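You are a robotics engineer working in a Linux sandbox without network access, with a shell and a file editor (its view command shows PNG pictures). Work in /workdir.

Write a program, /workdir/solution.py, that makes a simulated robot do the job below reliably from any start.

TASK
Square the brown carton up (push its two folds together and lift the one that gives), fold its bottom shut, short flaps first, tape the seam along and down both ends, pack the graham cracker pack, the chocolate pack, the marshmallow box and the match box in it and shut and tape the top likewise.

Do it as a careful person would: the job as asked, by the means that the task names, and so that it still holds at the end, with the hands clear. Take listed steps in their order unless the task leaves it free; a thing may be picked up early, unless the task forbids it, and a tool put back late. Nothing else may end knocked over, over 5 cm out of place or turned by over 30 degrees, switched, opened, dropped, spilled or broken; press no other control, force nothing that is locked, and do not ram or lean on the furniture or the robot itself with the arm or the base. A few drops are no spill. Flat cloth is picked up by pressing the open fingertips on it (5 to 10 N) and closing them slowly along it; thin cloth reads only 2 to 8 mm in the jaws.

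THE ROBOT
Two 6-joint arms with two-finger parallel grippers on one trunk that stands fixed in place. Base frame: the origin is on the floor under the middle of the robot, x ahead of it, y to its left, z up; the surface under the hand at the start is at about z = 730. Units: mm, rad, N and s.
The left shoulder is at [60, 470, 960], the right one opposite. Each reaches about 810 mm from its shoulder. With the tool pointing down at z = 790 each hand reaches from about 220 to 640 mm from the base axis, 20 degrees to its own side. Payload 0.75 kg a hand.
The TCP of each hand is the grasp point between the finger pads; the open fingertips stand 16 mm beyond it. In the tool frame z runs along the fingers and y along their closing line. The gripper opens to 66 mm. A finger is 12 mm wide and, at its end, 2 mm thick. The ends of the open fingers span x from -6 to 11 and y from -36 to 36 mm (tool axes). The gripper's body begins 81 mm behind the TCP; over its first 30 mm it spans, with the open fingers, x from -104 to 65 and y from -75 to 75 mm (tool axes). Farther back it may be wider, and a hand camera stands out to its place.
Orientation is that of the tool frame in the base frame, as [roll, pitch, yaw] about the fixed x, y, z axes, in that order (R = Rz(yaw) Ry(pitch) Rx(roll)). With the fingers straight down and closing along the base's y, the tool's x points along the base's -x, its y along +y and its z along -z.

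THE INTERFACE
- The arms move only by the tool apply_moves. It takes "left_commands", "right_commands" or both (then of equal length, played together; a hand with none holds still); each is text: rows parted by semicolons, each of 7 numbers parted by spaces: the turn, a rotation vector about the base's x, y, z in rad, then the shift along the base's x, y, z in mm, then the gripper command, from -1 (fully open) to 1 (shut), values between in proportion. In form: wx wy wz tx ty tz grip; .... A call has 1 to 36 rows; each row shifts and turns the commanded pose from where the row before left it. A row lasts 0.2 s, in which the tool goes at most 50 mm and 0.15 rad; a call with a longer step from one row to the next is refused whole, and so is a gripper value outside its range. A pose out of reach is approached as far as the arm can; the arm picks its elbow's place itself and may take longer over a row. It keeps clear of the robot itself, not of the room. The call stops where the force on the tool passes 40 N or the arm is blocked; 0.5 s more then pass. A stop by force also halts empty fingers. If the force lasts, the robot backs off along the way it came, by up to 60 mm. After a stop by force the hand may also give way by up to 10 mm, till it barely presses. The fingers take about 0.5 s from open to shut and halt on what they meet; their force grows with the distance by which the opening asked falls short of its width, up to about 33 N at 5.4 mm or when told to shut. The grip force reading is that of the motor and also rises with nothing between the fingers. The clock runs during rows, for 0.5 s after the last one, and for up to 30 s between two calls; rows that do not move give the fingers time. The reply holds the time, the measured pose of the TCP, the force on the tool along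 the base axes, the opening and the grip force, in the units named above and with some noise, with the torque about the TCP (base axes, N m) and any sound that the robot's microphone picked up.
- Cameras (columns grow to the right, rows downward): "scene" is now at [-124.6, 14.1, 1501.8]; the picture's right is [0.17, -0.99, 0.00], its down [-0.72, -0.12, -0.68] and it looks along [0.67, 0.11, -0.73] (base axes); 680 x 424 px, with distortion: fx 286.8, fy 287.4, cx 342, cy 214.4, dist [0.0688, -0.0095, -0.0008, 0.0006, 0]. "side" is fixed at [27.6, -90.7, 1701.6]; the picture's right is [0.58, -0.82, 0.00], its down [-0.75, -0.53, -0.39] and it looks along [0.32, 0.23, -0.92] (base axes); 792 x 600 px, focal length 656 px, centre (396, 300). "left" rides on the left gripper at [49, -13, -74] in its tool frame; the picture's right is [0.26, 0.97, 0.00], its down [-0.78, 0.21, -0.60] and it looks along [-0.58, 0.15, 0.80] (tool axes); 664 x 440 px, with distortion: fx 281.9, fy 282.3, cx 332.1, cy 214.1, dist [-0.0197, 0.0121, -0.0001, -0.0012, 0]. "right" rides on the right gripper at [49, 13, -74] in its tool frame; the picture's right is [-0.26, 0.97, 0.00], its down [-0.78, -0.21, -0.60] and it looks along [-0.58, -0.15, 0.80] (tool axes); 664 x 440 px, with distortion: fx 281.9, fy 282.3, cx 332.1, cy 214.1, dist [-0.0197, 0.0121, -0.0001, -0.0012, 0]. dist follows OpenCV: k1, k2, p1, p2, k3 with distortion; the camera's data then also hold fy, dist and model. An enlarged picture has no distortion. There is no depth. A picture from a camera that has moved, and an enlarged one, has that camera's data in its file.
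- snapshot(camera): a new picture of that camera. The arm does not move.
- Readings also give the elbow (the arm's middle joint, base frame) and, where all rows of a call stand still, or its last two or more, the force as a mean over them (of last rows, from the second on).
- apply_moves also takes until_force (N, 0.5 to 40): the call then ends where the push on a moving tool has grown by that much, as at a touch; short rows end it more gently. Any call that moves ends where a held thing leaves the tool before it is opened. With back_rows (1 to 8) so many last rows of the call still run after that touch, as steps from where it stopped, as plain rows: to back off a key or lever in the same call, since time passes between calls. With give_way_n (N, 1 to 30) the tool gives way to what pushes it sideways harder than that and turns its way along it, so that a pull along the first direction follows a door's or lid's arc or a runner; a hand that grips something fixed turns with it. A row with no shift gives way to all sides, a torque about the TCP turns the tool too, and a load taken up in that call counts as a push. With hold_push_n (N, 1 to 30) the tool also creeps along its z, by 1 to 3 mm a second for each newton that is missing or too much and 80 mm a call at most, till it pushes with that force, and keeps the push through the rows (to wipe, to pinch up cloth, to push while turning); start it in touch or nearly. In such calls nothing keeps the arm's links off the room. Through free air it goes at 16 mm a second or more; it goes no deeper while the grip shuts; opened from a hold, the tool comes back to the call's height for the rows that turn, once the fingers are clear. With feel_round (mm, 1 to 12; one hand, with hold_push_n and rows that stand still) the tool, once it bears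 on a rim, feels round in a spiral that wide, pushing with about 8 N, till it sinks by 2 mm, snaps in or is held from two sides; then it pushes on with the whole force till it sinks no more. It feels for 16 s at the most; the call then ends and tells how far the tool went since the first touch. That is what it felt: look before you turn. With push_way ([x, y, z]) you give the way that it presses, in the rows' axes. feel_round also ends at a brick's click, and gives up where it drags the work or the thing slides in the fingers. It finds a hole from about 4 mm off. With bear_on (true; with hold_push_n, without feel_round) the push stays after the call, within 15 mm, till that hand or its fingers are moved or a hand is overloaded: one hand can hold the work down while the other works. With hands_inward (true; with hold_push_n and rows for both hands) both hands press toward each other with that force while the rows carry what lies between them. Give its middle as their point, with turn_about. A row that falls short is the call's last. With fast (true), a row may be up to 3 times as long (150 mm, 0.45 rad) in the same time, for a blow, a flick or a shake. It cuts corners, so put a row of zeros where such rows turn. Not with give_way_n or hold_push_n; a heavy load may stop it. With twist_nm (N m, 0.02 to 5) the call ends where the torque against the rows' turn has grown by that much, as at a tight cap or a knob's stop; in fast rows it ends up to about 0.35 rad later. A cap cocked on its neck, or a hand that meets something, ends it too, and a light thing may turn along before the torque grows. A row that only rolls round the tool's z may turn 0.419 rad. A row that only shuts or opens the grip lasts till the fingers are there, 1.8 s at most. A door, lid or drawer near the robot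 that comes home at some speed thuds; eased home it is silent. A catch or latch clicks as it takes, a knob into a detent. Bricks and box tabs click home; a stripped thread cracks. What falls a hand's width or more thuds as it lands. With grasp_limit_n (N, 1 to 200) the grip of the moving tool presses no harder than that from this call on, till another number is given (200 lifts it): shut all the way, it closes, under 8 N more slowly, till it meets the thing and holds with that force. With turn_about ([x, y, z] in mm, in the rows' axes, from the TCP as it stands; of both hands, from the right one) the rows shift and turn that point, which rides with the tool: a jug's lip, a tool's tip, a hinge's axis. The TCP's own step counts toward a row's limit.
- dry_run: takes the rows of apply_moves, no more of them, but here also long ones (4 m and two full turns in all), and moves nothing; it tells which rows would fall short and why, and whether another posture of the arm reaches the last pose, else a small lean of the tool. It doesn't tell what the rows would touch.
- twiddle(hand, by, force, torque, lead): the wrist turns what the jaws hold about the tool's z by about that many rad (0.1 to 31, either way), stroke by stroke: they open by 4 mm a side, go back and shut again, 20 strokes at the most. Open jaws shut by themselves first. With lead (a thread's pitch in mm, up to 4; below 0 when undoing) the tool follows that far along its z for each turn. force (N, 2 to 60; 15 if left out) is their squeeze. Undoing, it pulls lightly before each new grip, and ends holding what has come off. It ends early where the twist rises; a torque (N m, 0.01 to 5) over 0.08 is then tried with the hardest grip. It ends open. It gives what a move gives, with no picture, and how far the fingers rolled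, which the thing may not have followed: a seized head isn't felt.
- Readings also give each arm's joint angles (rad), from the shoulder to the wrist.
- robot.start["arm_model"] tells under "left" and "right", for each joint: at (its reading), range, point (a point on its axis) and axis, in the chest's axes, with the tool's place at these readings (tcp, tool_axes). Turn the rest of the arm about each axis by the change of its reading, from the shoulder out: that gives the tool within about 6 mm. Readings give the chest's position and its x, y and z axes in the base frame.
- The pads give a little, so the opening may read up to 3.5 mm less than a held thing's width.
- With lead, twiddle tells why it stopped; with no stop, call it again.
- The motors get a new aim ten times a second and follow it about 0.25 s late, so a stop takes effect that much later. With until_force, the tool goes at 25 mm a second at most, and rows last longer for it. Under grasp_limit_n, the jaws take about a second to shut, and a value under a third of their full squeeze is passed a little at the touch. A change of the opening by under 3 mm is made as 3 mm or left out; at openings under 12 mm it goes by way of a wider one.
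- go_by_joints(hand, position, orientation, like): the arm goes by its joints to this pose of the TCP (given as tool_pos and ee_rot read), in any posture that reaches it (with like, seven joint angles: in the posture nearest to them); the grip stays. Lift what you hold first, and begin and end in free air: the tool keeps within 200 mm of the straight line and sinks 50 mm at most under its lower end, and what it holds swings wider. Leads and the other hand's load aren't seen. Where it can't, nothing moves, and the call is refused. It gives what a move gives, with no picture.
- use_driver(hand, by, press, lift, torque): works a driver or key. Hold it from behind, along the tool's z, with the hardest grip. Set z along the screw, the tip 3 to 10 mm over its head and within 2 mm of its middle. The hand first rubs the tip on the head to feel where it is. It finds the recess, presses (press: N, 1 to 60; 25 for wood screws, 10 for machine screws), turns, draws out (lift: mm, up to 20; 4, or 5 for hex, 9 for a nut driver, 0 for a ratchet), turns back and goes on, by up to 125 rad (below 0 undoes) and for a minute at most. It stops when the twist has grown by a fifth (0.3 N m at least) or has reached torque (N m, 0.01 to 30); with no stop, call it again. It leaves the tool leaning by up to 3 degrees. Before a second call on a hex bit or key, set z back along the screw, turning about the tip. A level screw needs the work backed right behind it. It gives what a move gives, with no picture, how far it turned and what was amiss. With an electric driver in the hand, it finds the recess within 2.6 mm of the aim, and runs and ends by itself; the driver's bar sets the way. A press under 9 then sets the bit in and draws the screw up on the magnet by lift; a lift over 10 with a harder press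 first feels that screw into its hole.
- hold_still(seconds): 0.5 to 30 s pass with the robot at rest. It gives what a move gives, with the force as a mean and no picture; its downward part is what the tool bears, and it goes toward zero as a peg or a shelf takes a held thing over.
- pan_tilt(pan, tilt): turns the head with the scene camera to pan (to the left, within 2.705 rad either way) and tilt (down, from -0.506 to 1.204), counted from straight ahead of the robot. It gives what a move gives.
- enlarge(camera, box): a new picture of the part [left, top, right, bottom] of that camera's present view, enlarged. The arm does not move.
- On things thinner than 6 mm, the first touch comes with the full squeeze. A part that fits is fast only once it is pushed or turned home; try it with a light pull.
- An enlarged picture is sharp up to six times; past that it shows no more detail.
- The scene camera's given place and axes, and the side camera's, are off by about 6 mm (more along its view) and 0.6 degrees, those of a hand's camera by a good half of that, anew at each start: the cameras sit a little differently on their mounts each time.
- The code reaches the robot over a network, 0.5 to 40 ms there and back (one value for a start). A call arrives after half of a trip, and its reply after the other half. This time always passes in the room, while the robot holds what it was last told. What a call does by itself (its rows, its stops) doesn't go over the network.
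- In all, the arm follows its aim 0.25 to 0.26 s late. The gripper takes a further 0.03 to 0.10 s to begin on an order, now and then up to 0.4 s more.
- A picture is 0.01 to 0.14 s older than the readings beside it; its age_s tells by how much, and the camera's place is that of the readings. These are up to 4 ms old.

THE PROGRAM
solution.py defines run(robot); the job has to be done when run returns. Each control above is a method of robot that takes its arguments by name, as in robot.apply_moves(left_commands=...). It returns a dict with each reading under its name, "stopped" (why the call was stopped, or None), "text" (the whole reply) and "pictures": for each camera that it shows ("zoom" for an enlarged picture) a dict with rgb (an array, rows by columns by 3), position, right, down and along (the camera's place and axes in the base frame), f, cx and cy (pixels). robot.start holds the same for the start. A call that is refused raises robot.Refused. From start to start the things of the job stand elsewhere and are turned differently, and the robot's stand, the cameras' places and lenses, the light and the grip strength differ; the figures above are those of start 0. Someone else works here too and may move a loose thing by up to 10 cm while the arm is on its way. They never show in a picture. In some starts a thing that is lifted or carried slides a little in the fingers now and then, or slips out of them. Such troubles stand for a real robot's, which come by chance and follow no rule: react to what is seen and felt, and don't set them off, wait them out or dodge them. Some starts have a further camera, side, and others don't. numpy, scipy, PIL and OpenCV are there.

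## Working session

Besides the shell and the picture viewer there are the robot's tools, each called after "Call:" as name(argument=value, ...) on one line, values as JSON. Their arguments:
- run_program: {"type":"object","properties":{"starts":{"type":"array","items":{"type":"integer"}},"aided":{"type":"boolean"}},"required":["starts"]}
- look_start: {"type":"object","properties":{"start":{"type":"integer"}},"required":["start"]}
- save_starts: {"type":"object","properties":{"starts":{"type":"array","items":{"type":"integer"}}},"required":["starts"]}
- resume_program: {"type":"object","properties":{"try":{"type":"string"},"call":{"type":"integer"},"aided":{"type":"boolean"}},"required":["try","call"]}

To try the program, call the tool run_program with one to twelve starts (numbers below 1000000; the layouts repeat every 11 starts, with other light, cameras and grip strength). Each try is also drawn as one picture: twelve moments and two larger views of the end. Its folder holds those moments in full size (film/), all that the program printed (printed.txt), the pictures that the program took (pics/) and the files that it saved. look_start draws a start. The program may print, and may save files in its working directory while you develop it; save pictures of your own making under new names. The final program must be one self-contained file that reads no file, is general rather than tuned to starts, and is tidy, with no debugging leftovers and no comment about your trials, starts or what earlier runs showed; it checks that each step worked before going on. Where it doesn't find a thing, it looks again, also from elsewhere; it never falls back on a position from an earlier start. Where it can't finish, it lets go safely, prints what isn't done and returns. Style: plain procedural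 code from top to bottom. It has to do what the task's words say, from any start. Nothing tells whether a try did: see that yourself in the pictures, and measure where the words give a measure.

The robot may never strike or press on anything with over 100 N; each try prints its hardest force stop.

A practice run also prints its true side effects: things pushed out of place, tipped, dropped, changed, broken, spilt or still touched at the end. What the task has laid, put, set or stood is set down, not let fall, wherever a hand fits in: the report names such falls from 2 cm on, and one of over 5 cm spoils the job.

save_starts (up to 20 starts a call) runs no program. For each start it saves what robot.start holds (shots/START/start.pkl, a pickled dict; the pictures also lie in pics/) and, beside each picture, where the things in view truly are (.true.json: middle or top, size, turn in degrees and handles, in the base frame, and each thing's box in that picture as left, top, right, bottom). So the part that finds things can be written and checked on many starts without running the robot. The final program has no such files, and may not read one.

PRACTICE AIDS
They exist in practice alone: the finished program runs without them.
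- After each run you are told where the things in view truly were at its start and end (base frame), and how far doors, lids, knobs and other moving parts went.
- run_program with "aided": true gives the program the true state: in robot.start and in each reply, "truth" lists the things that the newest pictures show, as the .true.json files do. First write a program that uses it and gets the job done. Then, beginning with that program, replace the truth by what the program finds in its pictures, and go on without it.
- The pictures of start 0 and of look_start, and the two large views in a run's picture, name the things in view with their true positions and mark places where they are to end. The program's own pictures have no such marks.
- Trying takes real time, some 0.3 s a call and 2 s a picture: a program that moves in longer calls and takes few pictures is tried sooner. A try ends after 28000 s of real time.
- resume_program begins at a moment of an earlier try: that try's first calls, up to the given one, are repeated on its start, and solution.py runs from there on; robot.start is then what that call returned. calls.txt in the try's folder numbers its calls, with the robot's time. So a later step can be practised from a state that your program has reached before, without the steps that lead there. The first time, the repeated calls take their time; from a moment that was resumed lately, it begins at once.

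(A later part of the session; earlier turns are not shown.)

```bash
cd /workdir; cat src/8btape.py src/7flaps.py
```

```text
# ---------------------------------------------------------------- taping

END = LENGTH / 2 + BOARD
GUN_AT_HAND = vec(510, -425, -40)


def gun_attitude(yaw, pitch, roll=90):
    return turn(Z, yaw) @ turn(Y, pitch) @ turn(X, roll)


def wielding(roller, attitude):
    """The right hand's pose that puts the gun's roller at a place."""
    place, R = state['held']
    return roller + attitude @ (place - ROLLER), attitude @ R


def rolling(along, height, pitch, aside=0):
    """The right hand's pose with the roller at a place along the seam, and at a height above the shut flaps."""
    return wielding(on_box(along, aside + state['track'], 2 + height), gun_attitude(state['box'][2], pitch))


def on_nose(pose):
    """Poses that roll the gun up from lying at a pose till it leans on its roller, and carry it to the carton's side."""
    poses = []
    for part in np.linspace(0, 1, 11):
        attitude = gun_attitude(pose[2], 48 * part ** 0.7, 70 * part ** 1.5)
        height = ROLLER[2] * abs(attitude[2, 2]) + 12 * np.hypot(*attitude[2, :2])
        poses.append(wielding(placed(np.r_[ROLLER[:2], height], pose), attitude))
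    beside = on_box(END + 25, -180, 2 + UPENDED - state['rim'])
    return poses + [wielding(vec(530, -380, TABLE + 55), gun_attitude(-12, 48, 70)), wielding(beside, gun_attitude(-8, 50, 80))]


def lift_gun(pose):
    pose = take('right', GUN, pose, WORK_GRIP, 22, FULL_SQUEEZE)
    note('   gun', pose, tr('tape gun'))
    over = rolling(END + 15, max(40, UPENDED - state['rim']), 80, -80)
    need(go('right', on_nose(pose) + [over], step=15), 'the tape gun slipped')


def lay_gun():
    p, R = aim('right')
    state.update(held=WORK_GRIP, track=0)
    roller = p + R @ state['held'][1].T @ (ROLLER - state['held'][0])
    poses = on_nose(GUN_AT_HAND)
    if 15 < gap('right') < 30:
        last = np.argmin([np.linalg.norm(place - p) + 200 * np.linalg.norm(attitude - R) for place, attitude in poses])
        if roller[1] > -320:
            go('right', raised((p, R), max(0, on_box(0, 0, 25)[2] - roller[2])))
            last = -1
        go('right', poses[last::-1], step=15)
    withdraw('right')


def sight_gun():
    """Hold the gun over the far end, and see where the carton stands; returns how far the gun has swung in the fingers."""
    need(any(go('right', rolling(END + out, 40, 80), step=12) for out in (5, 15)), 'the tape gun does not come up')
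    settle('right', within=2)
    p, R = tip_pose('right')
    view = scene_view(p - 110 * Z, 400)
    band = np.array([[[x, -40, z] for x in range(30, 130, 5)] for z in (-3, 0, 9, 13, 45, 49, 58, 61)], float)

    def match(grip):
        hue, saturation, _ = sample(view, 'hsv', p + (band - grip[0]) @ grip[1] @ R.T).T
        rows = (saturation * (np.abs(hue - 30) < 15)).mean(axis=0)
        return rows[2:6].mean() - rows[[0, 1, 6, 7]].mean()

    swings = np.arange(-14, 14.1, 0.25)
    grips = [(WORK_GRIP[0], turn(Y, swung) @ WORK_GRIP[1]) for swung in swings]
    scores = np.convolve([match(grip) for grip in grips], np.ones(7) / 7, 'same')
    note('   swung', swings[np.argmax(scores)], 'score', round(100 * scores.max()))
    need(scores.max() > 0.15 and gap('right') > 15, 'the tape gun is not in the hand as it should be')
    state['held'] = grips[np.argmax(scores)]
    find_box()
    gunlog('sighted', False)
    return swings[np.argmax(scores)]


def hold_box(along):
    """Press the carton down with the left hand, behind or before its middle."""
    lean, skew = (42, 40) if along < 0 else (55, 80)
    travel('left', holding_down(along, 70, 0, lean, skew))
    go('left', holding_down(along, 5, 0, lean, skew))
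    go('left', holding_down(along, -22, 0, lean, skew), step=6)
    rep('   holding', 'left')


def release_box():
    if not parked('left'):
        shift('left', 70 * Z)
        park('left')


def press_roller(poses, twist):
    """Go through poses till the tape is heard to take or the gun bears a twist; returns the number of the last one."""
    rips = state['rips']
    for k, pose in enumerate(poses):
        need(go('right', pose, step=4), 'the tape gun ran into something')
        if state['rips'] > rips or state['reading']['right_ft_torque'] @ box_axes()[1] / twist > 1:
            break
    gunlog('press %d' % k, False)
    return k


def tape_far_end(more):
    go('right', [rolling(END + 24, 25, 85), rolling(END + 22, -52, 85)], step=8)
    settle('right', within=2)
    depth = 4 * press_roller([rolling(END - 4 * k, -52, 85) for k in range(11)], -0.7) + 4 + more
    go('right', [rolling(END - depth, height, 85) for height in (-52, -4)], step=4)
    gunlog('up')
    go('right', [rolling(END + 20, -8, 80), rolling(END + 20, 25, 76)], step=8)


def tape_top(more):
    """Roll along the seam; returns how much higher than expected the hand is when the roller bears on the flaps."""
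    def at(along, height):
        return rolling(along, height, 72.5 + along / 15)

    rips = state['rips']
    go('right', at(END - 22, 26), step=8)
    settle('right', within=1.5)
    need(creep({'right': -Z}, 36, give=6, step=3), 'the roller does not find the carton')
    level = 22 + (aim('right')[0] - at(END - 22, 26)[0])[2]
    height = level + 1 - more
    gunlog('down %.0f' % height, False)
    go('right', [at(END - 13, height), at(END - 75, height)], step=4)
    gunlog('top')
    state['tacked'] |= state['rips'] > rips
    need(state['tacked'], 'the tape does not take on the flaps')
    release_box()
    find_box()
    go('right', at(-END - 3, height + 2), step=4)
    gunlog('top')
    go('right', at(-END - 3, 25), step=8)
    return level


def tape_near_end(more, level):
    pitch, onward = (22, 6) if state['rim'] == UPENDED else (26, 3)

    def at(depth, height):
        return rolling(-END - 12 + depth, level + height + 0.9 * depth, pitch)

    go('right', [rolling(-END - 30, 25, 45), rolling(-END - 30, 0, pitch)], step=8)
    hold_box(30)
    go('right', rolling(-END - 22, level - 14, pitch), step=4)
    settle('right', within=2)
    depth = 3 * press_roller([at(3 * k, -14) for k in range(10)], 1.1) + onward + more
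    go('right', [at(depth, -14), at(depth, -50)], step=4)
    gunlog('down')
    go('right', [rolling(-END - 30, level - 45, pitch + 3), rolling(-END - 30, 0, 35)], step=6)
    go('right', [rolling(-END - 30, 60, 45), rolling(-END - 30, 60, 60, -120)], step=12)


def bare(view, places):
    """Whether a stretch of the seam is no redder than the card beside it; places are given along it and above the shut flaps."""
    points = np.array([[[on_box(along, middle + aside, 2 + height) for aside in range(-9, 10, 2)] for along, height in places]
                       for middle in (-40, 0, 40)])
    colours = np.log(10. + sample(view, 'rgb', points))
    right, seam, left = np.median(colours[..., 0] - colours[..., 1], axis=2)
    contrast = seam - np.maximum(left, right)
    note('   tape', np.round(100 * contrast).astype(int))
    return bool(np.any(np.convolve(contrast < 0.022, np.ones(3), 'valid') == 3))


def untaped():
    """Which of the far end, the top and the near end still lack tape."""
    find_box()
    view = scene_view(on_box(-20, 0, 0), 450)
    top = bare(view, [(along, 0) for along in np.arange(-END + 5, END - 4, 4)])
    near = bare(view, [(-END, -depth) for depth in range(6, 56, 4)])
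    view = view_from('right', [on_box(END + 100, aside, 110) for aside in (-80, -110, -140)], on_box(END, 0, -30))
    need(view, 'the far end cannot be seen')
    return bare(view, [(END, -depth) for depth in range(6, 56, 4)]), top, near


def lay_strip(pose, more, track, slant):
    """Take the gun from where it lies, and run it up the far end, along the seam and down the near end.

    It goes `more` mm deeper and `track` mm to the left: on the far end `slant` mm more so, on the near end that much less."""
    state.update(held=WORK_GRIP, track=track)
    try:
        lift_gun(pose)
        go('left', holding_down(-45, -22), step=6)
        # Pressed on an end, the gun gives sideways, and the more so the more it sags in the fingers.
        slant += 3.5 - 1.1 * np.clip(sight_gun(), -5, 2)
        state['track'] = track + slant
        tape_far_end(more / 2)
        state['track'] = track
        sight_gun()
        level = tape_top(more)
        state['track'] = track - slant
        tape_near_end(more, np.clip(level, -7, 6))
        release_box()
    finally:
        lay_gun()


def tape_seam():
    for way in ((0, 0, 0), (2, 0, 6), (3, 6, 0), (3, -6, 0), (5, 0, 11), (6, 0, 0), (4, 0, -7)):
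        pose = bring_gun(GUN_AT_HAND)
        try:
            if state['tacked']:
                release_box()
                find_box()
                hold_box(-45)
            lay_strip(pose, *way)
            need(not any(untaped()), 'a part of the seam is bare')
            return
        except Trouble as trouble:
            note('   TROUBLE', repr(trouble), where(trouble)); dlook(w=900, tag='trouble')
            print('Taping again, as %s.' % trouble)
    raise Trouble('the tape does not take all along the seam')


# ---------------------------------------------------------------- folding the flaps

# Height of the upper long flaps' creases above the table; the short flaps' lie a little lower.
UPENDED, UPRIGHT, STEP = 182., 103., 4.
# Poses of the standing carton: its middle, and the yaw of its seam.
FLAP_STATION = vec(372, -45, -45)
TAPE_STATION = {UPENDED: vec(365, -120, -12), UPRIGHT: vec(400, -115, -12)}


def standing(rim_height, short, long):
    """The standing carton, with its upper flaps bent inward by these angles."""
    parts = [block(vec(LENGTH + 2 * BOARD, WIDTH + 2 * BOARD, rim_height - 6))]
    for yaw, angle in ((0, short), (180, short), (-90, long), (90, long)):
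        reach, half, crease = (WIDTH / 2, LENGTH / 2 - 2, rim_height - 2) if yaw % 180 else (LENGTH / 2, WIDTH / 2 - 3, rim_height - 6)
        end = (-reach + FLAP * np.sin(np.radians(angle)), crease + FLAP * np.cos(np.radians(angle)))
        parts.append(np.array(slab((-reach, crease), end, half)) @ turn(Z, yaw).T)
    return parts


def stands(**news):
    """Note the standing carton's pose (box), its rim's height, or how far its short or long flaps are bent inward."""
    state.update(news)
    flare = FLAP * np.sin(np.radians(max(0, -state['long'])))
    size = vec(LENGTH / 2 + 5, WIDTH / 2 + 5 + flare, state['rim'] + 5 + FLAP * (state['long'] < 80))
    state['bulk'] = placed(0 * Z, state['box']), box_axes()[0], size


def fit_carton(view, shapes, yaws=(0,), merit=None):
    """Which of these shapes the carton has in a view, and its pose; None if none of them fits. merit weighs the second shape."""
    for beyond in (('table', 'paper'), ('table', 'shade', 'paper')):
        rims = [(view, 0, *rim(view, ('card',), beyond, most=500))]
        fits = [(*fit_outlines(rims, lambda pose: [placed(parts, pose)], state['box'] + yaw * Z, (20, 20, 8), (gate, 25, 10, 5, 3)), k)
                for k, parts in enumerate(shapes) for yaw in yaws for gate in (30, 110)]
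        pose, doubt, count, shape = max(fits, key=lambda fit: fit[2] * (merit(view, fit[0]) if merit and fit[3] else 1))
        empty = share(view, placed(shapes[shape], pose), 'table')
        note('   box', view['camera'], pose, doubt, [fit[2] for fit in fits], len(rims[0][2]), round(100 * empty), 'true', true_box())
        if count > 60 and empty < 0.1 and doubt.max() < 4:
            return shape, pose
    return None


def see_carton(shapes, height, merit=None):
    """Look for the carton, first as it last stood, then turned any way."""
    for view in looks(placed(height * Z, state['box']), 680):
        found = fit_carton(view, shapes, merit=merit)
        if not found or np.abs(found[1] - state['box']).max() > 15:
            found = fit_carton(view, shapes, range(-60, 91, 30), merit)
        if found:
            return found
    raise Trouble('the carton is not in sight')


def box_parts():
    return standing(state['rim'], state['short'], state['long'])


def find_box():
    """Look where the carton stands now."""
    stands(box=see_carton([box_parts()], state['rim'] - 20)[1])


def expect_box():
    """With the hands at the ready, see that nobody has moved the carton meanwhile."""
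    found = fit_carton(scene_view(on_box(0, 0, -20), 680), [box_parts()])
    need(not found or np.abs(found[1] - state['box']).max() < 15, 'the carton has been moved')


def on_box(x, y, z):
    """A point given along the seam, to its left and above the rim."""
    return placed(vec(x, y, state['rim'] + z), state['box'])


def box_axes():
    return turn(Z, state['box'][2]) @ X, turn(Z, state['box'][2]) @ Y


def pushing(toward, lean):
    """Tool orientation that leans on the fingers' edge, the tips ahead and the camera below."""
    return edgewise(unit(toward), lean) @ turn(Z, 180)


def on_flap(crease, inward, angle, radius, off, R):
    """The pose of shut fingers that touch the outer face of a flap, bent inward by an angle."""
    along = np.sin(np.radians(angle)) * inward + np.cos(np.radians(angle)) * Z
    outer = np.sin(np.radians(angle)) * Z - np.cos(np.radians(angle)) * inward
    return crease + radius * along + (2 + off + 5.5 * abs(R[:, 0] @ outer) + 2 * abs(R[:, 1] @ outer)) * outer, R


def fold_short():
    """Bend both short flaps far into the carton, for long enough that they rest level."""
    seam, _ = box_axes()

    def at(angle, off=0):
        # The hands lean far, which keeps their bodies out from between the long flaps.
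        radius, lean = np.clip(85 - angle / 1.5, 42, 55), np.clip(167 - angle, 25, 48)
        return {hand: on_flap(on_box(-113 * SIDE[hand], 0, -STEP), SIDE[hand] * seam, angle, radius, off, pushing(SIDE[hand] * seam, lean))
                for hand in HANDS}

    jaws(0, 0)
    for hand in HANDS:
        travel(hand, at(0, off=30)[hand])
    expect_box()
    move(**at(0, off=20), step=15)
    settle(*HANDS)
    bent = move(**together([at(angle) for angle in range(0, 166, 15)]), step=8) and all(lag(hand)[2] > -20 for hand in HANDS)
    rep('   bent')
    state['robot'].hold_still(seconds=12)
    move(**together([at(angle) for angle in range(140, 50, -20)]), step=10)
    move(**{hand: raised(aim(hand), 90) for hand in HANDS})
    stands(short=87)
    park(*HANDS)
    need(bent, 'a short flap did not go down')


def bring_box(goal):
    """Take the carton by its right long flap to a pose, unless it stands there."""
    for _ in range(4):
        find_box()
        start, lift = state['box'], 25 if state['rim'] == UPENDED else 2
        if np.all(np.abs(start - goal) < (9, 9, 5)):
            return
        bent = turn(X, -state['long'])
        R = bent @ turn(Y, -0.55 * state['long']) @ DOWN

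        def at(part, radius=48, height=0):
            pose = start + (goal - start) * part
            return placed(vec(0, -WIDTH / 2 - BOARD / 2, state['rim'] + height) + radius * bent @ Z, pose), turn(Z, pose[2]) @ R

        jaws(right=56)
        travel('right', at(0, 115))
        go('right', at(0), step=15)
        settle('right')
        jaws(right=0)
        rep('   pinched', 'right')
        need(gap('right') > 0.5, 'the fingers missed the flap')
        go('right', [at(part, height=lift) for part in np.linspace(0, 1, 4)], step=12)
        go('right', at(1), step=6)
        settle('right', within=2)
        jaws(right=40)
        go('right', at(1, 125), step=15)
        stands(box=goal)
        park('right')
    raise Trouble('the carton does not stay where it is put')


def holding_down(along, height, aside=0, lean=42, skew=40):
    """The pose of the open left hand across the seam, at a height above the shut flaps."""
    return on_box(along, aside, 6.5 + height), pushing(turn(Z, -skew) @ box_axes()[0], lean)


def fold_long():
    """Fold both long flaps, and leave the left hand holding them down."""
    seam, side = box_axes()
    attitude = {'left': pushing(0.3 * seam - side, 48), 'right': pushing(side - 0.2 * seam, 48)}

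    def at(angle, off=-6, radius=62):
        return {hand: on_flap(on_box(15, 81.5 * SIDE[hand], 0), -SIDE[hand] * side, angle, radius, off, attitude[hand]) for hand in HANDS}

    first = state['long'] - 20
    jaws(0, 0)
    for hand in HANDS:
        travel(hand, raised(at(first, 5, 105)[hand], 40))
    expect_box()
    move(**together([at(first, 5, 105), at(first, 5)]), step=15)
    settle(*HANDS)
    for angle in np.linspace(first, 30, 7)[1:]:
        move(**at(angle), step=8)
        if any(np.linalg.norm(lag(hand)) > 18 for hand in HANDS):
            rep('   jam')
            move(**at(first, 5), step=8)
            raise Trouble('the long flaps jam')
    rep('   30')
    move(**together([at(angle) for angle in (45, 60, 75, 90)]), step=8)
    rep('   90')
    state['robot'].hold_still(seconds=10)
    stands(long=52)
    go('left', [at(angle, 0)['left'] for angle in (80, 60, 40)], step=15)
    state['left']['gap'] = 66
    go('left', holding_down(-45, 75, 25))
    go('left', [holding_down(-45, height, aside) for height, aside in ((45, 14), (22, 6), (0, 0), (-20, 0))], step=8)
    p, R = aim('right')
    go('right', [(p + 25 * Z, R), (p + 70 * Z - 70 * side, R)], step=15)
    stands(long=90, tacked=False)
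    park('right')
    rep('   held', 'left'); dlook(on_box(0, 0, 0), 500, 'held')


def fold_flaps():
    station = TAPE_STATION[state['rim']]
    if state['long'] <= 0:
        bring_box(FLAP_STATION)
        fold_short()
        bring_box(np.r_[np.clip(state['edge'] + 100, station[0], 400), station[1:]])
    else:
        find_box()
    fold_long()
```

```bash
cd /workdir; cat src/5things.py src/8cturn.py src/8dpack.py
```

```text
# ---------------------------------------------------------------- the gun and the packs on the table

PACKS = {'chocolate pack': ('purple', vec(125, 50, 26)), 'match box': ('yellow', vec(85, 48, 26)),
         'graham cracker pack': ('green', vec(125, 55, 40)), 'marshmallow box': ('pink', vec(105, 56, 42))}
HUB, ROLLER = vec(34.5, 7.5, 29), vec(141.5, -50.5, 29)
RING = [vec(np.cos(a), np.sin(a), 0) for a in np.linspace(0, 2 * np.pi, 20, endpoint=False)]
HANDLE = [[x, -18 + y * b, 29 + z * c] for x in (-152, -27) for b, c in ((11, 11), (5, 17)) for y in (-1, 1) for z in (-1, 1)]
# A model lists the colours, those it may border on and the convex parts of each of a thing's pieces.
GUN = [(('roll',), ('table', 'paper'), [[HUB + 54.5 * r + z * Z for r in RING for z in (-24, 24)]]),
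       (('red',), ('roll',), [[HUB + 37 * r + z * Z for r in RING for z in (23, 24)]]),
       (('red',), ('table', 'card'), [HANDLE])]
GUN_DOCK, PACKING_STATION = vec(470, -455, 55), vec(375, -5, 0)
# A grip is the fingertips' place and the tool's orientation in the thing's own frame.
SHOVE_GRIP = vec(-60, -18, 13), DOWN
WORK_GRIP = vec(-60, -18, 15), turn(Y, -45) @ DOWN @ turn(Z, 180)


def locate(model, view, guess):
    """The pose of a thing that lies near a guess; None if it is not there."""
    rims = []
    for k, (colours, beyond, parts) in enumerate(model):
        inside = silhouette(view, placed(parts, guess))
        rims.append((view, k, *rim(view, colours, beyond, area=0.4 * inside.sum() * ('lit' in colours), within=grown(inside, 40))))
    fits = [fit_outlines(rims, lambda pose: [placed(parts, pose) for *_, parts in model], guess + turn(Z, guess[2]) @ Y * aside, (20, 20, 10))
            for aside in (0, -7, 7)]
    pose, doubt, count = max(fits, key=lambda fit: fit[2])
    (colour, *_), _, body = model[-1]
    inside, own = silhouette(view, placed(body, pose)), tidied(mask(view, colour), 3)
    area = max(inside.sum(), 1)
    past_ends = silhouette(view, placed(np.array(body) * vec(1.35, 1, 1), pose)) & ~grown(inside, 2 + 0.03 * area ** 0.5)
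    filled, spilt = (own & inside).sum() / area, (own & past_ends).sum() / area
    empty = (stretches(view, ('dull table',), 0.4 * area) & inside).sum() / area
    note('   locate', view['camera'], colour, pose, doubt, count, np.round(100 * vec(filled, empty, spilt)))
    if model is GUN:
        return pose if filled > 0.4 and count > 120 else None
    outlined = doubt.max() < 3.5 and count > 50 or view['camera'] in HANDS and filled > 0.4
    return pose if outlined and filled > 0.12 and empty < 0.18 and spilt < 0.025 else None


def find_gun():
    for view in looks(vec(480, -420, TABLE), 700):
        patches = blobs(view, 'red', 45, fill=3)[:4]
        hubs = [middle for middle, long, short, _ in patches if 55 < short and long < 100]
        handles = [middle for middle, long, short, _ in patches if long > 70]
        for hub, handle in ((a, b) for a in hubs for b in handles if 80 < np.linalg.norm(a - b) < 170):
            yaw = np.degrees(np.arctan2(*(hub - handle)[::-1])) - 11
            pose = locate(GUN, view, np.r_[hub - (turn(Z, yaw) @ HUB)[:2], yaw])
            if pose is not None:
                return pose
    raise Trouble('the tape gun is not in sight')


def pack_model(name):
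    colour, size = PACKS[name]
    return [((colour, 'lit'), ('dull table', 'shade'), [block(size)])]


def find_pack(name):
    """A pack's pose on the table, and the view that shows it."""
    colour, size = PACKS[name]
    for view in looks(vec(440, 200, TABLE), 850):
        for middle, _, _, yaw in blobs(view, colour, size[2] / 2)[:2]:
            for more in (0, 30, -30, 90):
                pose = locate(pack_model(name), view, np.r_[middle, yaw + more])
                if pose is not None:
                    return pose, view
    raise Trouble('the %s is not in sight' % name)


def gripping(pose, grip, height=0.):
    return placed(grip[0], pose) + height * Z, turn(Z, pose[2]) @ grip[1]


def take(hand, model, pose, grip, width, squeeze):
    """Look closely at a thing, from ever nearer, and shut the fingers on it. Returns its pose."""
    jaws(**{hand: 66})
    for height in (110, 65, 80, 65):
        travel(hand, gripping(pose, grip, height))
        settle(hand)
        seen = locate(model, hand_view(hand), pose)
        if seen is not None:
            before, pose = pose, seen
            if height < 100 and np.abs(pose - before).max() < 4:
                break
    need(seen is not None, 'a thing is not where it was')
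    go(hand, gripping(pose, grip, 36), step=15)
    settle(hand, within=0.7)
    for height in (24, 12, 0):
        need(go(hand, gripping(pose, grip, height), step=6) and lag(hand)[2] > -5, 'the fingers came down on something')
    settle(hand)
    jaws(**{hand: 0}, grasp_limit_n=squeeze)
    rep('   took', hand)
    need(abs(gap(hand) - width) < 5, 'the fingers missed their grip')
    return pose


def let_go(hand, opening=66):
    jaws(**{hand: opening}, grasp_limit_n=FULL_SQUEEZE)
    shift(hand, 80 * Z, step=15)


def shove_gun(goal):
    """Slide the gun over the table to a pose, and note where it came from; returns the pose that it has then."""
    for _ in range(3):
        pose = find_gun()
        if 'gun home' in state and np.all(np.abs(pose - goal) < (16, 16, 7)):
            return pose
        need(in_reach('right', [gripping(pose, SHOVE_GRIP)], [state.get('bulk')]), 'the tape gun lies where it cannot be slid')
        pose = take('right', GUN, pose, SHOVE_GRIP, 22, FULL_SQUEEZE)
        note('   gun', pose, tr('tape gun'))
        state.setdefault('gun home', pose)
        go('right', [gripping(pose + (goal - pose) * part, SHOVE_GRIP, 1) for part in np.linspace(0, 1, 7)[1:]], step=12)
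        settle('right', within=2)
        let_go('right')
        park('right')
    raise Trouble('the tape gun does not stay where it is put')


def pack_grips(pose, size, leans=(0,), rolls=(0,), bulk=None, lift=110):
    """Grips across a pack's width that the left hand can reach, clear of a bulk, the most upright first."""
    tilts = sorted(((lean, roll) for lean in leans for roll in rolls), key=lambda tilt: abs(tilt[0]) + 3 * abs(tilt[1]))
    attitudes = [turn(Y, lean) @ turn(X, roll) @ DOWN @ turn(Z, flip) for lean, roll in tilts for flip in (0, 180)]
    grips = [(vec(8 * R[0, 0], 0, min(size[2] - 14, 23 - 15 * abs(R[2, 1]))), R) for R in attitudes]
    farther = pose + 14 * unit(np.r_[pose[:2] - SHOULDER['left'][:2], 0])
    return [grip for grip in grips if in_reach('left', [gripping(pose, grip)], [bulk])
            and in_reach('left', [gripping(pose, grip, lift), gripping(farther, grip), gripping(farther, grip, lift)])]


def fetching_grips(pose, size):
    return pack_grips(pose, size, range(-30, 31, 10), (0, -6, 6), state.get('bulk'))


def packing_grips(pose, size, margin=0):
    """Upright grips on a pack that keep the hand off the carton, as it stands open for packing."""
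    bulk = placed(0 * Z, PACKING_STATION), X, vec(LENGTH / 2 + 5, WIDTH / 2 + 58, HEIGHT + FLAP) + margin
    return pack_grips(pose, size, bulk=bulk, lift=175)


def best_spots(view, pose, size, spots, most):
    """Spots for a pack, near and free ones first, where other things take up at most that share of the room it needs."""
    free = cv2.medianBlur(mask(view, 'table'), 9) | grown(silhouette(view, placed([block(size)], pose)), 5)
    room = np.stack(np.meshgrid(*[np.linspace(-0.5, 0.5, 20)] * 2, [0]), axis=-1)[:, :, 0] * (size + vec(30, 36, 0))
    taken = [(spot, 1 - mask_at(view, free, placed(room, spot)).mean()) for spot in spots]
    return [spot for spot, part in sorted(taken, key=lambda item: np.linalg.norm(item[0] - pose) + 4000 * item[1]) if part <= most]


def slide(name, pose, view):
    """Press the shut fingertips on a pack that the jaws cannot get round, and draw it to where they can."""
    size = PACKS[name][1]

    def stroke(by, lean, flip):
        top = placed(size[2] * Z, pose) - 3 * unit(by)
        return [(p, frame(leaning(-unit(by), degrees), flip * by)) for p, degrees in ((top, lean), (top + by, min(lean, 28)))]

    spots = [pose + far * turn(Z, heading) @ X for far in (30, 50, 80, 120, 170) for heading in range(0, 360, 30)]
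    shifts = (spot - pose for spot in best_spots(view, pose, size, spots, 1) if fetching_grips(0.2 * pose + 0.8 * spot, size))
    strokes = (stroke(by, lean, flip) for by in shifts for lean in (35, 25, 45, 15, 53) for flip in (1, -1))
    start, end = next((ends for ends in strokes if in_reach('left', [raised(at, height) for at in ends for height in (-12, 50)])), (None, None))
    need(start, 'there is no way to move the ' + name)
    note('   slide', end[0] - start[0], start[1][:, 2])
    jaws(left=0)
    travel('left', raised(start, 50))
    go('left', raised(start, 10))
    settle('left')
    if creep({'left': -Z}, 24, give=8, step=1.5, push=8):
        rep('   on it', 'left')
        go('left', raised(end, (aim('left')[0] - start[0])[2]), step=6)
    shift('left', 55 * Z)


def has_slid(name, grip):
    """Whether the left hand's camera shows a lifted pack well off its place in the fingers."""
    colour, size = PACKS[name]
    view, (p, R) = hand_view('left'), tip_pose('left')

    def held(numbers):
        return [[p + (block(size) - grip[0] + numbers[:3]) @ turn(Y, numbers[3]).T @ grip[1] @ R.T]]

    rims = [(view, 0, *border(1 - tidied(mask(view, colour), 3, 15), grown(silhouette(view, held(np.zeros(4))[0]), 80), 400))]
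    fits = [fit_outlines(rims, held, (along, 0, 0, 0), (15, 2, 2, 15), (gate, 15, 5, 3)) for along in (0, -25, 25) for gate in (20, 80)]
    along, _, _, pitch = max(fits, key=lambda fit: fit[2] - 0.4 * abs(fit[0][0]))[0]
    note('   in hand', along, pitch, [fit[2] for fit in fits], tr(name))
    return abs(along) > 11 or abs(pitch) > 12


def carry(name, grip, way):
    """Take a gripped pack through poses; if it slides in the fingers or meets something, put it back."""
    passed = [raised(aim('left'), 1)]
    for pose in way:
        planned = plan({'left': [pose]}, 5 if pose is way[-1] else 15)
        arrived = planned and play(planned)
        need(abs(gap('left') - PACKS[name][1][1]) < 6, 'the %s slipped from the fingers' % name)
        if not arrived or pose is way[0] and has_slid(name, grip):
            go('left', passed[::-1], step=10)
            raise Trouble('the %s did not get to its place' % name)
        passed.append(pose)
        settle('left', within=1.5)


def relay(name, pose, view):
    """Lift a pack to a free spot where it can be taken for packing."""
    size = PACKS[name][1]
    spots = [vec(x, y, pose[2] + (yaw - pose[2] + 90) % 180 - 90) for x in range(280, 620, 20) for y in range(170, 470, 20) for yaw in (0, 90)]
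    spots = [spot for spot in best_spots(view, pose, size, spots, 0.04) if packing_grips(spot, size, 10)]
    ways = ((grip, spot) for grip in fetching_grips(pose, size) for spot in spots
            if plan({'left': [gripping(pose, grip, 70), gripping(spot, grip, 70), gripping(spot, grip)]}, 30,
                    {'left': posture('left', gripping(pose, grip))}))
    grip, spot = next(ways, (None, None))
    need(grip, 'there is no free spot for the ' + name)
    pose = take('left', pack_model(name), pose, grip, size[1], PACK_SQUEEZE)
    note('   to', spot, 'grip', grip[1][:, 2])
    carry(name, grip, [gripping(pose, grip, 70)] + [gripping(spot, grip, height) for height in (70, 12, 1)])
    let_go('left')


def fetch(name):
    """A pack's pose, once it lies where it can be taken for packing: not in the carton's way, too far off or too near."""
    size = PACKS[name][1]
    for _ in range(6):
        pose, view = find_pack(name)
        note('  ', name, pose, tr(name))
        if packing_grips(pose, size):
            return pose
        if fetching_grips(pose, size):
            relay(name, pose, view)
        else:
            slide(name, pose, view)
        park('left')
    raise Trouble('the %s does not stay where it is put' % name)


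def make_room():
    insist(shove_gun, GUN_DOCK)
    for name in PACKS:
        insist(fetch, name)


# ---------------------------------------------------------------- turning the carton over

ON_END_STATION, UPRIGHT_STATION = vec(375, -15, 0), vec(375, -35, -5)
FLARE = -56.


def gaping(view, pose):
    """More than 1 where a carton on end would have its mouth dark under its upper flap, less than 1 where not."""
    flap, mouth = (np.median(sample(view, 'hsv', placed([[x, y, z] for x, z in strip for y in range(-60, 61, 10)], pose))[:, 2])
                   for strip in ([(x, 2 * END) for x in range(-70, -40, 5)], [(-90, z) for z in range(190, 216, 5)]))
    return np.clip(0.8 * flap / (mouth + 1e-3), 0.8, 1.3)


def on_end():
    """Get clear, and see whether the carton stands on one end, with its mouth toward the robot."""
    park(*HANDS)
    parts = standing(UPRIGHT, 0, 0)
    tipped, pose = see_carton([parts, [np.asarray(part) @ turn(Y, -90).T + vec(90, 0, END) for part in parts]], 110, gaping)
    stands(box=pose)
    if tipped:
        state['bulk'] = *state['bulk'][:2], vec(95, WIDTH / 2 + 5, 2 * END)
    return tipped


def tip_over():
    """Clamp the long walls near one end between the backs of the shut fingers, and lift: the carton swings onto the other end."""
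    if on_end():
        return
    start = np.r_[placed(-75 * X, state['box'])[:2], state['box'][2]]

    def clamping(part, half, clearance=0):
        pose, angle = start + (ON_END_STATION + 30 * X - start) * part, np.pi / 2 * part
        side = turn(Z, pose[2]) @ Y
        back = turn(side, 82 * part - 42) @ Z
        height = (UPENDED - 58) * np.cos(angle) + (END + 75) * np.sin(angle) + clearance
        return {hand: (placed(vec(0, SIDE[hand] * half, height), pose), frame(-back - 0.445 * SIDE[hand] * side, -side)) for hand in HANDS}

    def excess():
        return (lag('right') - lag('left')) @ unit(aim('left')[0] - aim('right')[0]) - 14

    jaws(0, 0)
    for hand in HANDS:
        travel(hand, clamping(0, 130)[hand])
    expect_box()
    move(**clamping(0, 98), step=15)
    settle(*HANDS)
    half = 94
    while excess() < 0:
        half -= 2
        need(half > 66 and move(**clamping(0, half), step=4), 'the hands do not get hold of the carton')
    for part in np.linspace(0, 1, 7)[1:]:
        move(**clamping(part, half, 16), step=12)
        note('   part', part, half, excess())
        need(excess() > -10, 'the carton slipped from the hands')
        half += np.clip(excess(), -6, 6) / 2
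    move(**clamping(1, half, -4), step=4)
    move(**together([clamping(1, 105), clamping(1, 135)]), step=8)
    stands(box=ON_END_STATION)
    state['bulk'] = *state['bulk'][:2], vec(95, WIDTH / 2 + 5, 2 * END)
    need(on_end(), 'the carton did not tip over')


def set_upright():
    """Pinch the right long flap of the carton on end, and lift: the carton swings onto its bottom."""
    if not on_end():
        return
    start = np.r_[placed(-60 * X, state['box'])[:2], state['box'][2]]

    def pinching(part, clearance=0, off=0):
        pose, angle = start + (UPRIGHT_STATION + 25 * X - start) * part, np.pi / 2 * part
        R = turn(Z, pose[2]) @ turn(Y, 90 * part - 68) @ DOWN
        height = (END + 25) * np.cos(angle) + 153 * np.sin(angle) + clearance
        return placed(vec(0, -WIDTH / 2 - BOARD / 2, height), pose) - off * R[:, 2], R

    jaws(right=56)
    travel('right', pinching(0, off=65))
    go('right', pinching(0), step=15)
    settle('right')
    jaws(right=0)
    rep('   pinched', 'right')
    need(gap('right') > 0.5, 'the fingers missed the flap')
    go('right', [pinching(part, 25) for part in np.linspace(0, 1, 5)[1:]], step=12)
    go('right', pinching(1), step=6)
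    rep('   upright', 'right')
    jaws(right=40)
    go('right', pinching(1, off=70), step=15)
    stands(box=UPRIGHT_STATION)
    need(not on_end(), 'the carton did not come upright')


def turn_over():
    insist(tip_over)
    insist(set_upright)
    stands(rim=UPRIGHT, short=0, long=0)


def flare():
    """Bend both long flaps outward for good, to make room for the hand."""
    bring_box(PACKING_STATION)

    def at(angle, radius=55):
        reach, rise = radius * np.sin(np.radians(angle)), radius * np.cos(np.radians(angle))
        return {hand: (on_box(0, SIDE[hand] * (WIDTH / 2 + 33 + reach), rise), turn(Z, state['box'][2]) @ DOWN) for hand in HANDS}

    jaws(66, 66)
    for hand in HANDS:
        travel(hand, raised(at(-25)[hand], 60))
    expect_box()
    move(**at(-25), step=15)
    settle(*HANDS)
    move(**together([at(angle) for angle in (0, 15, 30, 45, 60, 75, 92)]), step=8)
    rep('   flared')
    state['robot'].hold_still(seconds=10)
    move(**together([at(angle) for angle in (75, 60, 45, 30)]), step=10)
    move(**{hand: raised(aim(hand), 70) for hand in HANDS})
    stands(long=FLARE)
    park(*HANDS)


# ---------------------------------------------------------------- packing

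# Each pack's place along the seam and the height of its bed. They lie across the seam: the low ones at the ends,
# where the short flaps dip, and the tall ones stacked between.
STOWAGE = {'chocolate pack': (-70, 7), 'match box': (70, 7), 'graham cracker pack': (0, 4), 'marshmallow box': (0, 44)}


def way_in(name, pose, grip, about_face):
    """The left hand's poses from a pack on the table to its place; at the ends the hand leans away from the wall."""
    along, bed = STOWAGE[name]
    lean = -20 * np.sign(along)
    attitude = turn(Z, state['box'][2]) @ turn(Y, lean) @ turn(Z, about_face)
    R = attitude @ grip[1]
    aside = 5 * np.sign(R[:, 0] @ box_axes()[1])
    rest = bed + 4 + PACKS[name][1][1] / 2 * abs(np.sin(np.radians(lean))) - state['rim']
    halfway = (pose + np.r_[on_box(along, 190, 0)[:2], state['box'][2] + about_face]) / 2
    return [gripping(pose, grip, 175), gripping(halfway, grip, 175)] + [
        (on_box(along, y, z) + attitude @ grip[0], R) for y, z in ((190, 100), (70, 100), (aside, 15), (aside, rest + 15), (aside, rest))]


def stow(name):
    colour, size = PACKS[name]
    pose = fetch(name)
    bring_box(PACKING_STATION)
    options = []
    for grip in packing_grips(pose, size):
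        for about_face in (90, -90, 270, -270):
            start = posture('left', gripping(pose, grip))
            planned = plan({'left': way_in(name, pose, grip, about_face)}, 30, {'left': start})
            if planned:
                options.append((abs(planned['left'][-1][5] - start[5]), grip, about_face))
    need(options, 'there is no way into the carton for the ' + name)
    _, grip, about_face = min(options, key=lambda option: option[0])
    pose = take('left', pack_model(name), pose, grip, size[1], PACK_SQUEEZE)
    note('   pose', pose, tr(name), about_face, grip[1][0, 0])
    found = fit_carton(scene_view(on_box(0, 0, -20), 680), [box_parts()])
    if found and np.abs(found[1] - state['box']).max() > 5:
        stands(box=found[1])
    way = way_in(name, pose, grip, about_face)
    carry(name, grip, way)
    *_, over, mouth, _, rest = way
    rep('   down', 'left')
    jaws(left=66, grasp_limit_n=FULL_SQUEEZE)
    go('left', raised(rest, 30), step=5)
    go('left', raised(rest, 65), step=12)
    go('left', mouth, step=20)
    (along, bed), box = STOWAGE[name], state['box']
    seen = share(hand_view('left'), placed([block(size) + bed * Z], np.r_[on_box(along, 0, 0)[:2], box[2] + 90]), colour)
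    note('   lies', CALLS[0], name, round(100 * seen), tr(name))
    go('left', over, step=20)
    park('left')
    find_box()
    need(seen > 0.03 and np.abs(state['box'] - box).max() < 50, 'the %s is not in the carton' % name)


def centre(name):
    """See that the top pack lies midway between the short flaps, which have to pass it."""
    colour, size = PACKS[name]
    bed = STOWAGE[name][1] * Z
    model = [((colour,), ('inside',), [block(size) + bed])]
    for _ in range(4):
        find_box()
        goal, seam = state['box'] + 90 * Z, box_axes()[0]
        seen = next((pose for pose in (locate(model, view, goal) for view in looks(on_box(0, 0, -20), 680)) if pose is not None), None)
        need(seen is not None, 'the %s is not on the stack' % name)
        note('   off', seen - goal, tr(name))
        if np.abs((placed(block(size), seen) - on_box(0, 0, 0)) @ seam).max() < size[1] / 2 + 6:
            return
        grip = max(((place + bed, R) for place, R in pack_grips(seen, size)), key=lambda grip: ease('left', gripping(seen, grip)))
        pose = take('left', model, seen, grip, size[1], PACK_SQUEEZE)
        go('left', [gripping(pose, grip, 5), gripping(pose + goal - seen, grip, 5), gripping(pose + goal - seen, grip, 2)], step=4)
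        settle('left')
        let_go('left')
        park('left')
    raise Trouble('the %s does not stay in the middle' % name)


def pack():
    insist(flare)
    for name in STOWAGE:
        insist(stow, name)
    insist(centre, name)
```

```bash
cd /workdir; sed -n '/^def see_fallen_gun/,$p' dev/src_111/8aretrieve.py; grep -hE -A2 "^   (rake|raking|raked)" runs/109*/log.txt runs/110*/log.txt runs/111*/log.txt | cut -c1-200 | head -60
```

```text
def see_fallen_gun():
    views = list(looks(vec(560, -380, TABLE), 750))[1:]
    near = next((middle for view in views for middle, *_ in blobs(view, 'red', 35)), None)
    need(near is not None, 'the tape gun is not in sight')
    hub = fit_gun(views, near)[0]
    views += filter(None, [view_from('right', [vec(min(hub[0], x), y, 1080) for x in (600, 520, 440, 360)], hub) for y in (-320, -560)])
    return fit_gun(views, hub)


def level(way):
    return unit(way * vec(1, 1, 0))


def first_path(paths, *bulks):
    """The first of some paths that the right hand can follow, keeping off the carton and other bulks at its start."""
    for path in paths:
        if (ease('right', path[0]) > 0.1 and in_reach('right', [raised(path[0], 90), path[0]], [state['bulk'], *bulks])
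                and plan({'right': path}, 15, {'right': posture('right', raised(path[0], 90))})):
            return path
    return None


def reach_down(pose):
    travel('right', raised(pose, 90))
    go('right', raised(pose, 45))
    settle('right')
    need(go('right', pose, step=6) and lag('right')[2] > -7, 'the fingers came down on something')


def hanging_paths(hub, attitude, on_edge):
    """Paths from a pinch on the handle's end to where the gun hangs over the free place."""
    way, end = level(attitude[:, 0]), hub + attitude @ (HANDLE_END - HUB)
    end[2] = max(end[2] - 18, TABLE + 6)
    swing = about(Z, -np.arctan2(*(end - SHOULDER['right'])[1::-1]))
    for closing in [attitude[:, 2]] if on_edge else [attitude[:, 1], -attitude[:, 1]]:
        lifted = [(FREE_PLACE + 325 * Z, swing @ frame(leaning(way, lean), closing)) for lean in (0, -15, 0)]
        for lean in (0, 15, -15, 30, -30):
            yield [(end, frame(leaning(way, lean), closing))] + lifted


def raking_paths(hub, attitude, on_edge):
    """Paths for the open fingers to draw the gun by its roll toward the free place; on edge, it topples that way."""
    toward, outward = level(FREE_PLACE - hub), level(hub - SHOULDER['right'])
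    ways = [turn(Z, aside) @ toward for aside in sorted(range(-90, 91, 10), key=abs)]
    for way in [level(attitude[:, 2]) * np.sign(attitude[:, 2] @ toward)] if on_edge else ways:
        start, across = hub + (25 * Z - 95 * way if on_edge else -72 * way), np.cross(way, Z)
        x, y, _ = (HUB + (np.array([start + 34 * across, start - 34 * across]) - hub) @ attitude).T
        if on_edge or np.all((x < 60) & (np.abs(y + 20) > (24 if attitude[2, 2] > 0 else 42))):
            for lean, flip in ((lean, flip) for lean in (0, 15, 25, 35) for flip in (1, -1)):
                R, last = (frame(leaning(outward, degrees), flip * across) for degrees in (lean, lean / 2))
                yield [(start, R), (start + 170 * way, last), (start + 155 * way + 60 * Z, last)]


def lay_flat(spin, on_edge):
    """Stand the hanging gun on its nose, and tilt it over onto its plate; spin is the tool's roll that turns its face up."""
    way = turn(Z, LAYING_YAW) @ X
    axis = np.cross(way, Z)
    R = turn(axis, 15) @ turn(Z, LAYING_YAW) @ DOWN @ turn(Z, spin)
    end = NOSE_SPOT + 29 * way - 265 * R[:, 2]
    last, most = (62, 60) if on_edge else (69, 35)
    arc = [(NOSE_SPOT + turn(axis, tilt) @ (end - NOSE_SPOT), turn(axis, min(tilt, most)) @ R) for tilt in np.linspace(0, last, 9)]
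    need(play({'right': blend(state['right']['q'], posture('right', raised(arc[0], 45)))}) and go('right', arc, step=10), 'the tape gun does not come down')
    rep('   laid', 'right'); dlook((480, -420, 780), 700)
    jaws(right=66)
    shift('right', 15 * Z - 45 * aim('right')[1][:, 2], step=10)


def retrieve_gun():
    """Hang a fallen gun by its handle and lay it down the right way up, or else draw it nearer."""
    hub, attitude = see_fallen_gun()
    on_edge = abs(attitude[2, 2]) < 0.6
    path = first_path(hanging_paths(hub, attitude, on_edge), (hub, level(attitude[:, 0]), vec(45, 45, 55 if on_edge else 26)))
    if path:
        note('   pinch', path[0][0], 'tool', path[0][1][:, 2] * 100)
        reach_down(path[0])
        jaws(right=0, grasp_limit_n=10)
        need(17 < gap('right') < 40, 'the fingers missed the handle')
        need(go('right', path[1:], step=12), 'the tape gun slipped')
        jaws(right=0, grasp_limit_n=FULL_SQUEEZE)
        rep('   hangs', 'right')
        lay_flat(90 if on_edge else 180 * (attitude[2, 2] * attitude[:, 0] @ frame(-Z, path[0][1][:, 1])[:, 0] > 0), on_edge)
    else:
        path = first_path(raking_paths(hub, attitude, on_edge))
        need(path, 'the tape gun lies out of reach')
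        note('   rake', path[0][0], path[1][0] - path[0][0], 'tool', path[0][1][:, 2] * 100)
        reach_down(path[0])
        dlook((550, -420, 780), 800)
        go('right', path[1:], step=10)


def bring_gun(goal):
    """Get the gun to lie at a pose, from wherever it is; returns the pose that it has then."""
    for step in [lambda: shove_gun(goal), retrieve_gun] * 6 + [lambda: shove_gun(goal)]:
        try:
            pose = step()
            if pose is not None:
                return pose
        except Trouble as trouble:
            note('   TROUBLE', repr(trouble), where(trouble))
            print('Going after the tape gun, as %s.' % trouble)
        withdraw('right')
    raise Trouble('the tape gun cannot be got back')
   rake [ 652.1 -165.7  753.5] [-147.7  -84.2    0. ] tool [ 37.7  19.1 -90.6]
   TROUBLE Trouble('the fingers came down on something') need:126 < reach_down:1451 < retrieve_gun:1510
   locate scene red [ 603.4 -168.7 -121.7] [0.9 0.6 0.7] 329 [72.  1.  0.]
--
   rake [ 646.2 -163.1  754.9] [-146.1  -87.     0. ] tool [ 37.6  19.4 -90.6]
   TROUBLE Trouble('the fingers came down on something') need:126 < reach_down:1451 < retrieve_gun:1510
   locate scene red [ 601.2 -168.1 -120.8] [1.  0.7 0.6] 314 [71.  2.  0.]
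--
   rake [ 647.5 -164.3  755.5] [-146.5  -86.2    0. ] tool [ 37.6  19.3 -90.6]
   TROUBLE Trouble('the fingers came down on something') need:126 < reach_down:1451 < retrieve_gun:1510
   locate scene red [ 599.7 -167.7 -120.4] [0.9 0.7 0.6] 304 [70.  1.  0.]
--
   rake [ 644.8 -163.   755.4] [-145.7  -87.5    0. ] tool [ 37.6  19.4 -90.6]
   TROUBLE Trouble('the fingers came down on something') need:126 < reach_down:1451 < retrieve_gun:1510
   locate scene red [ 598.5 -167.7 -119.7] [1.  0.7 0.7] 303 [68.  1.  0.]
--
   rake [ 649.1 -162.7  752.5] [-146.7  -86.     0. ] tool [ 37.6  19.3 -90.6]
   TROUBLE Trouble('the fingers came down on something') need:126 < reach_down:1451 < retrieve_gun:1510
   locate scene red [ 595.9 -167.2 -118.8] [0.9 0.7 0.6] 316 [67.  1.  0.]
--
   rake [ 647.2 -162.   757.8] [-146.2  -86.8    0. ] tool [ 37.6  19.4 -90.6]
   T  C[413, -36, 782] yaw-11 tilt90 ltf=90 ftf=90 btf=90 lw=89 lbf=90 rtf=90 fbf=90
   locate right red [ 478.2 -252.4 -120.4] [0.8 0.6 0.7] 152 [57.  0.  0.]
--
   rake [ 628.8 -207.6  809.2] [ -28.2 -167.6    0. ] tool [ 24.8   7.6 -96.6]
   T  C[414, -41, 782] yaw-11 tilt90 ltf=90 ftf=90 btf=90 lw=90 lbf=90 rtf=90 fbf=90 bbf=90
   TROUBLE Trouble('the tape gun is not in sight') find_gun:835 < shove_gun:890 < <lambda>:1517
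--
   rake [ 592.4 -321.9  812.1] [  13.8 -169.4    0. ] tool [   0.    0. -100.]
   T  C[414, -42, 782] yaw-11 tilt90 ltf=90 ftf=90 btf=90 lw=90 lbf=90 rtf=90 fbf=90 bbf=90
   TROUBLE Trouble('the tape gun is not in sight') find_gun:835 < shove_gun:890 < <lambda>:1517
--
   rake [ 627.8 -626.4  809. ] [-32. 167.   0.] tool [ 25.7  -2.9 -96.6]
   T  C[414, -42, 782] yaw-11 tilt90 ltf=90 ftf=90 btf=90 lw=90 lbf=90 rtf=90 fbf=90 bbf=90
   locate scene red [ 631.1 -397.9 -188.5] [0.6 0.4 0.4] 331 [71.  0.  0.]
--
   rake [ 663.5 -386.8  757.1] [-165.   -41.1    0. ] tool [ 25.7   3.2 -96.6]
   T  C[414, -42, 782] yaw-11 tilt90 ltf=90 ftf=90 btf=90 lw=90 lbf=90 rtf=90 fbf=90 bbf=90
   locate scene red [ 491.3 -438.2 -188. ] [0.4 0.3 0.3] 414 [82.  1.  0.]
--
   rake [ 686.1 -165.6  757.8] [-160.3   56.5    0. ] tool [ 49.4  29.1 -81.9]
   T  C[388, -42, 861] yaw169 tilt90 rbf=90 fbf=90 bbf=90 lbf=90 lw=89 ftf=-4 btf=4
   TROUBLE Trouble('the tape gun is not in sight') find_gun:835 < shove_gun:890 < <lambda>:1517
--
   rake [ 676.8 -207.7  757.9] [-134.2 -104.4    0. ] tool [ 39.4  15.3 -90.6]
   T  C[411, -42, 782] yaw-12 tilt90 rw=89 rtf=90 bbf=90 btf=90 fbf=90 ftf=90 lbf=90 thud, thud
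   locate scene red [ 527.9 -368.   119.7] [0.5 0.4 0.3] 420 [81.  0.  0.]
--
   rake [ 683.  -323.4  806.9] [-160.8   55.1    0. ] tool [ 24.6   8.2 -96.6]
   TROUBLE Trouble('the fingers came down on something') need:126 < reach_down:1451 < retrieve_gun:1510
   TROUBLE Trouble('the tape gun is not in sight') find_gun:835 < shove_gun:890 < <lambda>:1517
--
   rake [ 680.9 -323.   810.7] [-160.5   55.9    0. ] tool [ 24.5   8.2 -96.6]
   T  C[413, -44, 782] yaw-11 tilt90 ltf=90 ftf=90 btf=90 lw=89 lbf=90 rtf=90 fbf=90 bbf=90
   TROUBLE Trouble('the tape gun is not in sight') find_gun:835 < shove_gun:890 < <lambda>:1517
--
   rake [ 653.1 -231.7  815.1] [-166.4   34.7    0. ] tool [ 37.6  19.4 -90.6]
   T  C[410, -48, 782] yaw-13 tilt90 ltf=90 ftf=90 btf=90 lw=89 lbf=90 rtf=90 fbf=90
   TROUBLE Trouble('the tape gun is not in sight') find_gun:835 < shove_gun:890 < <lambda>:1517
--
```

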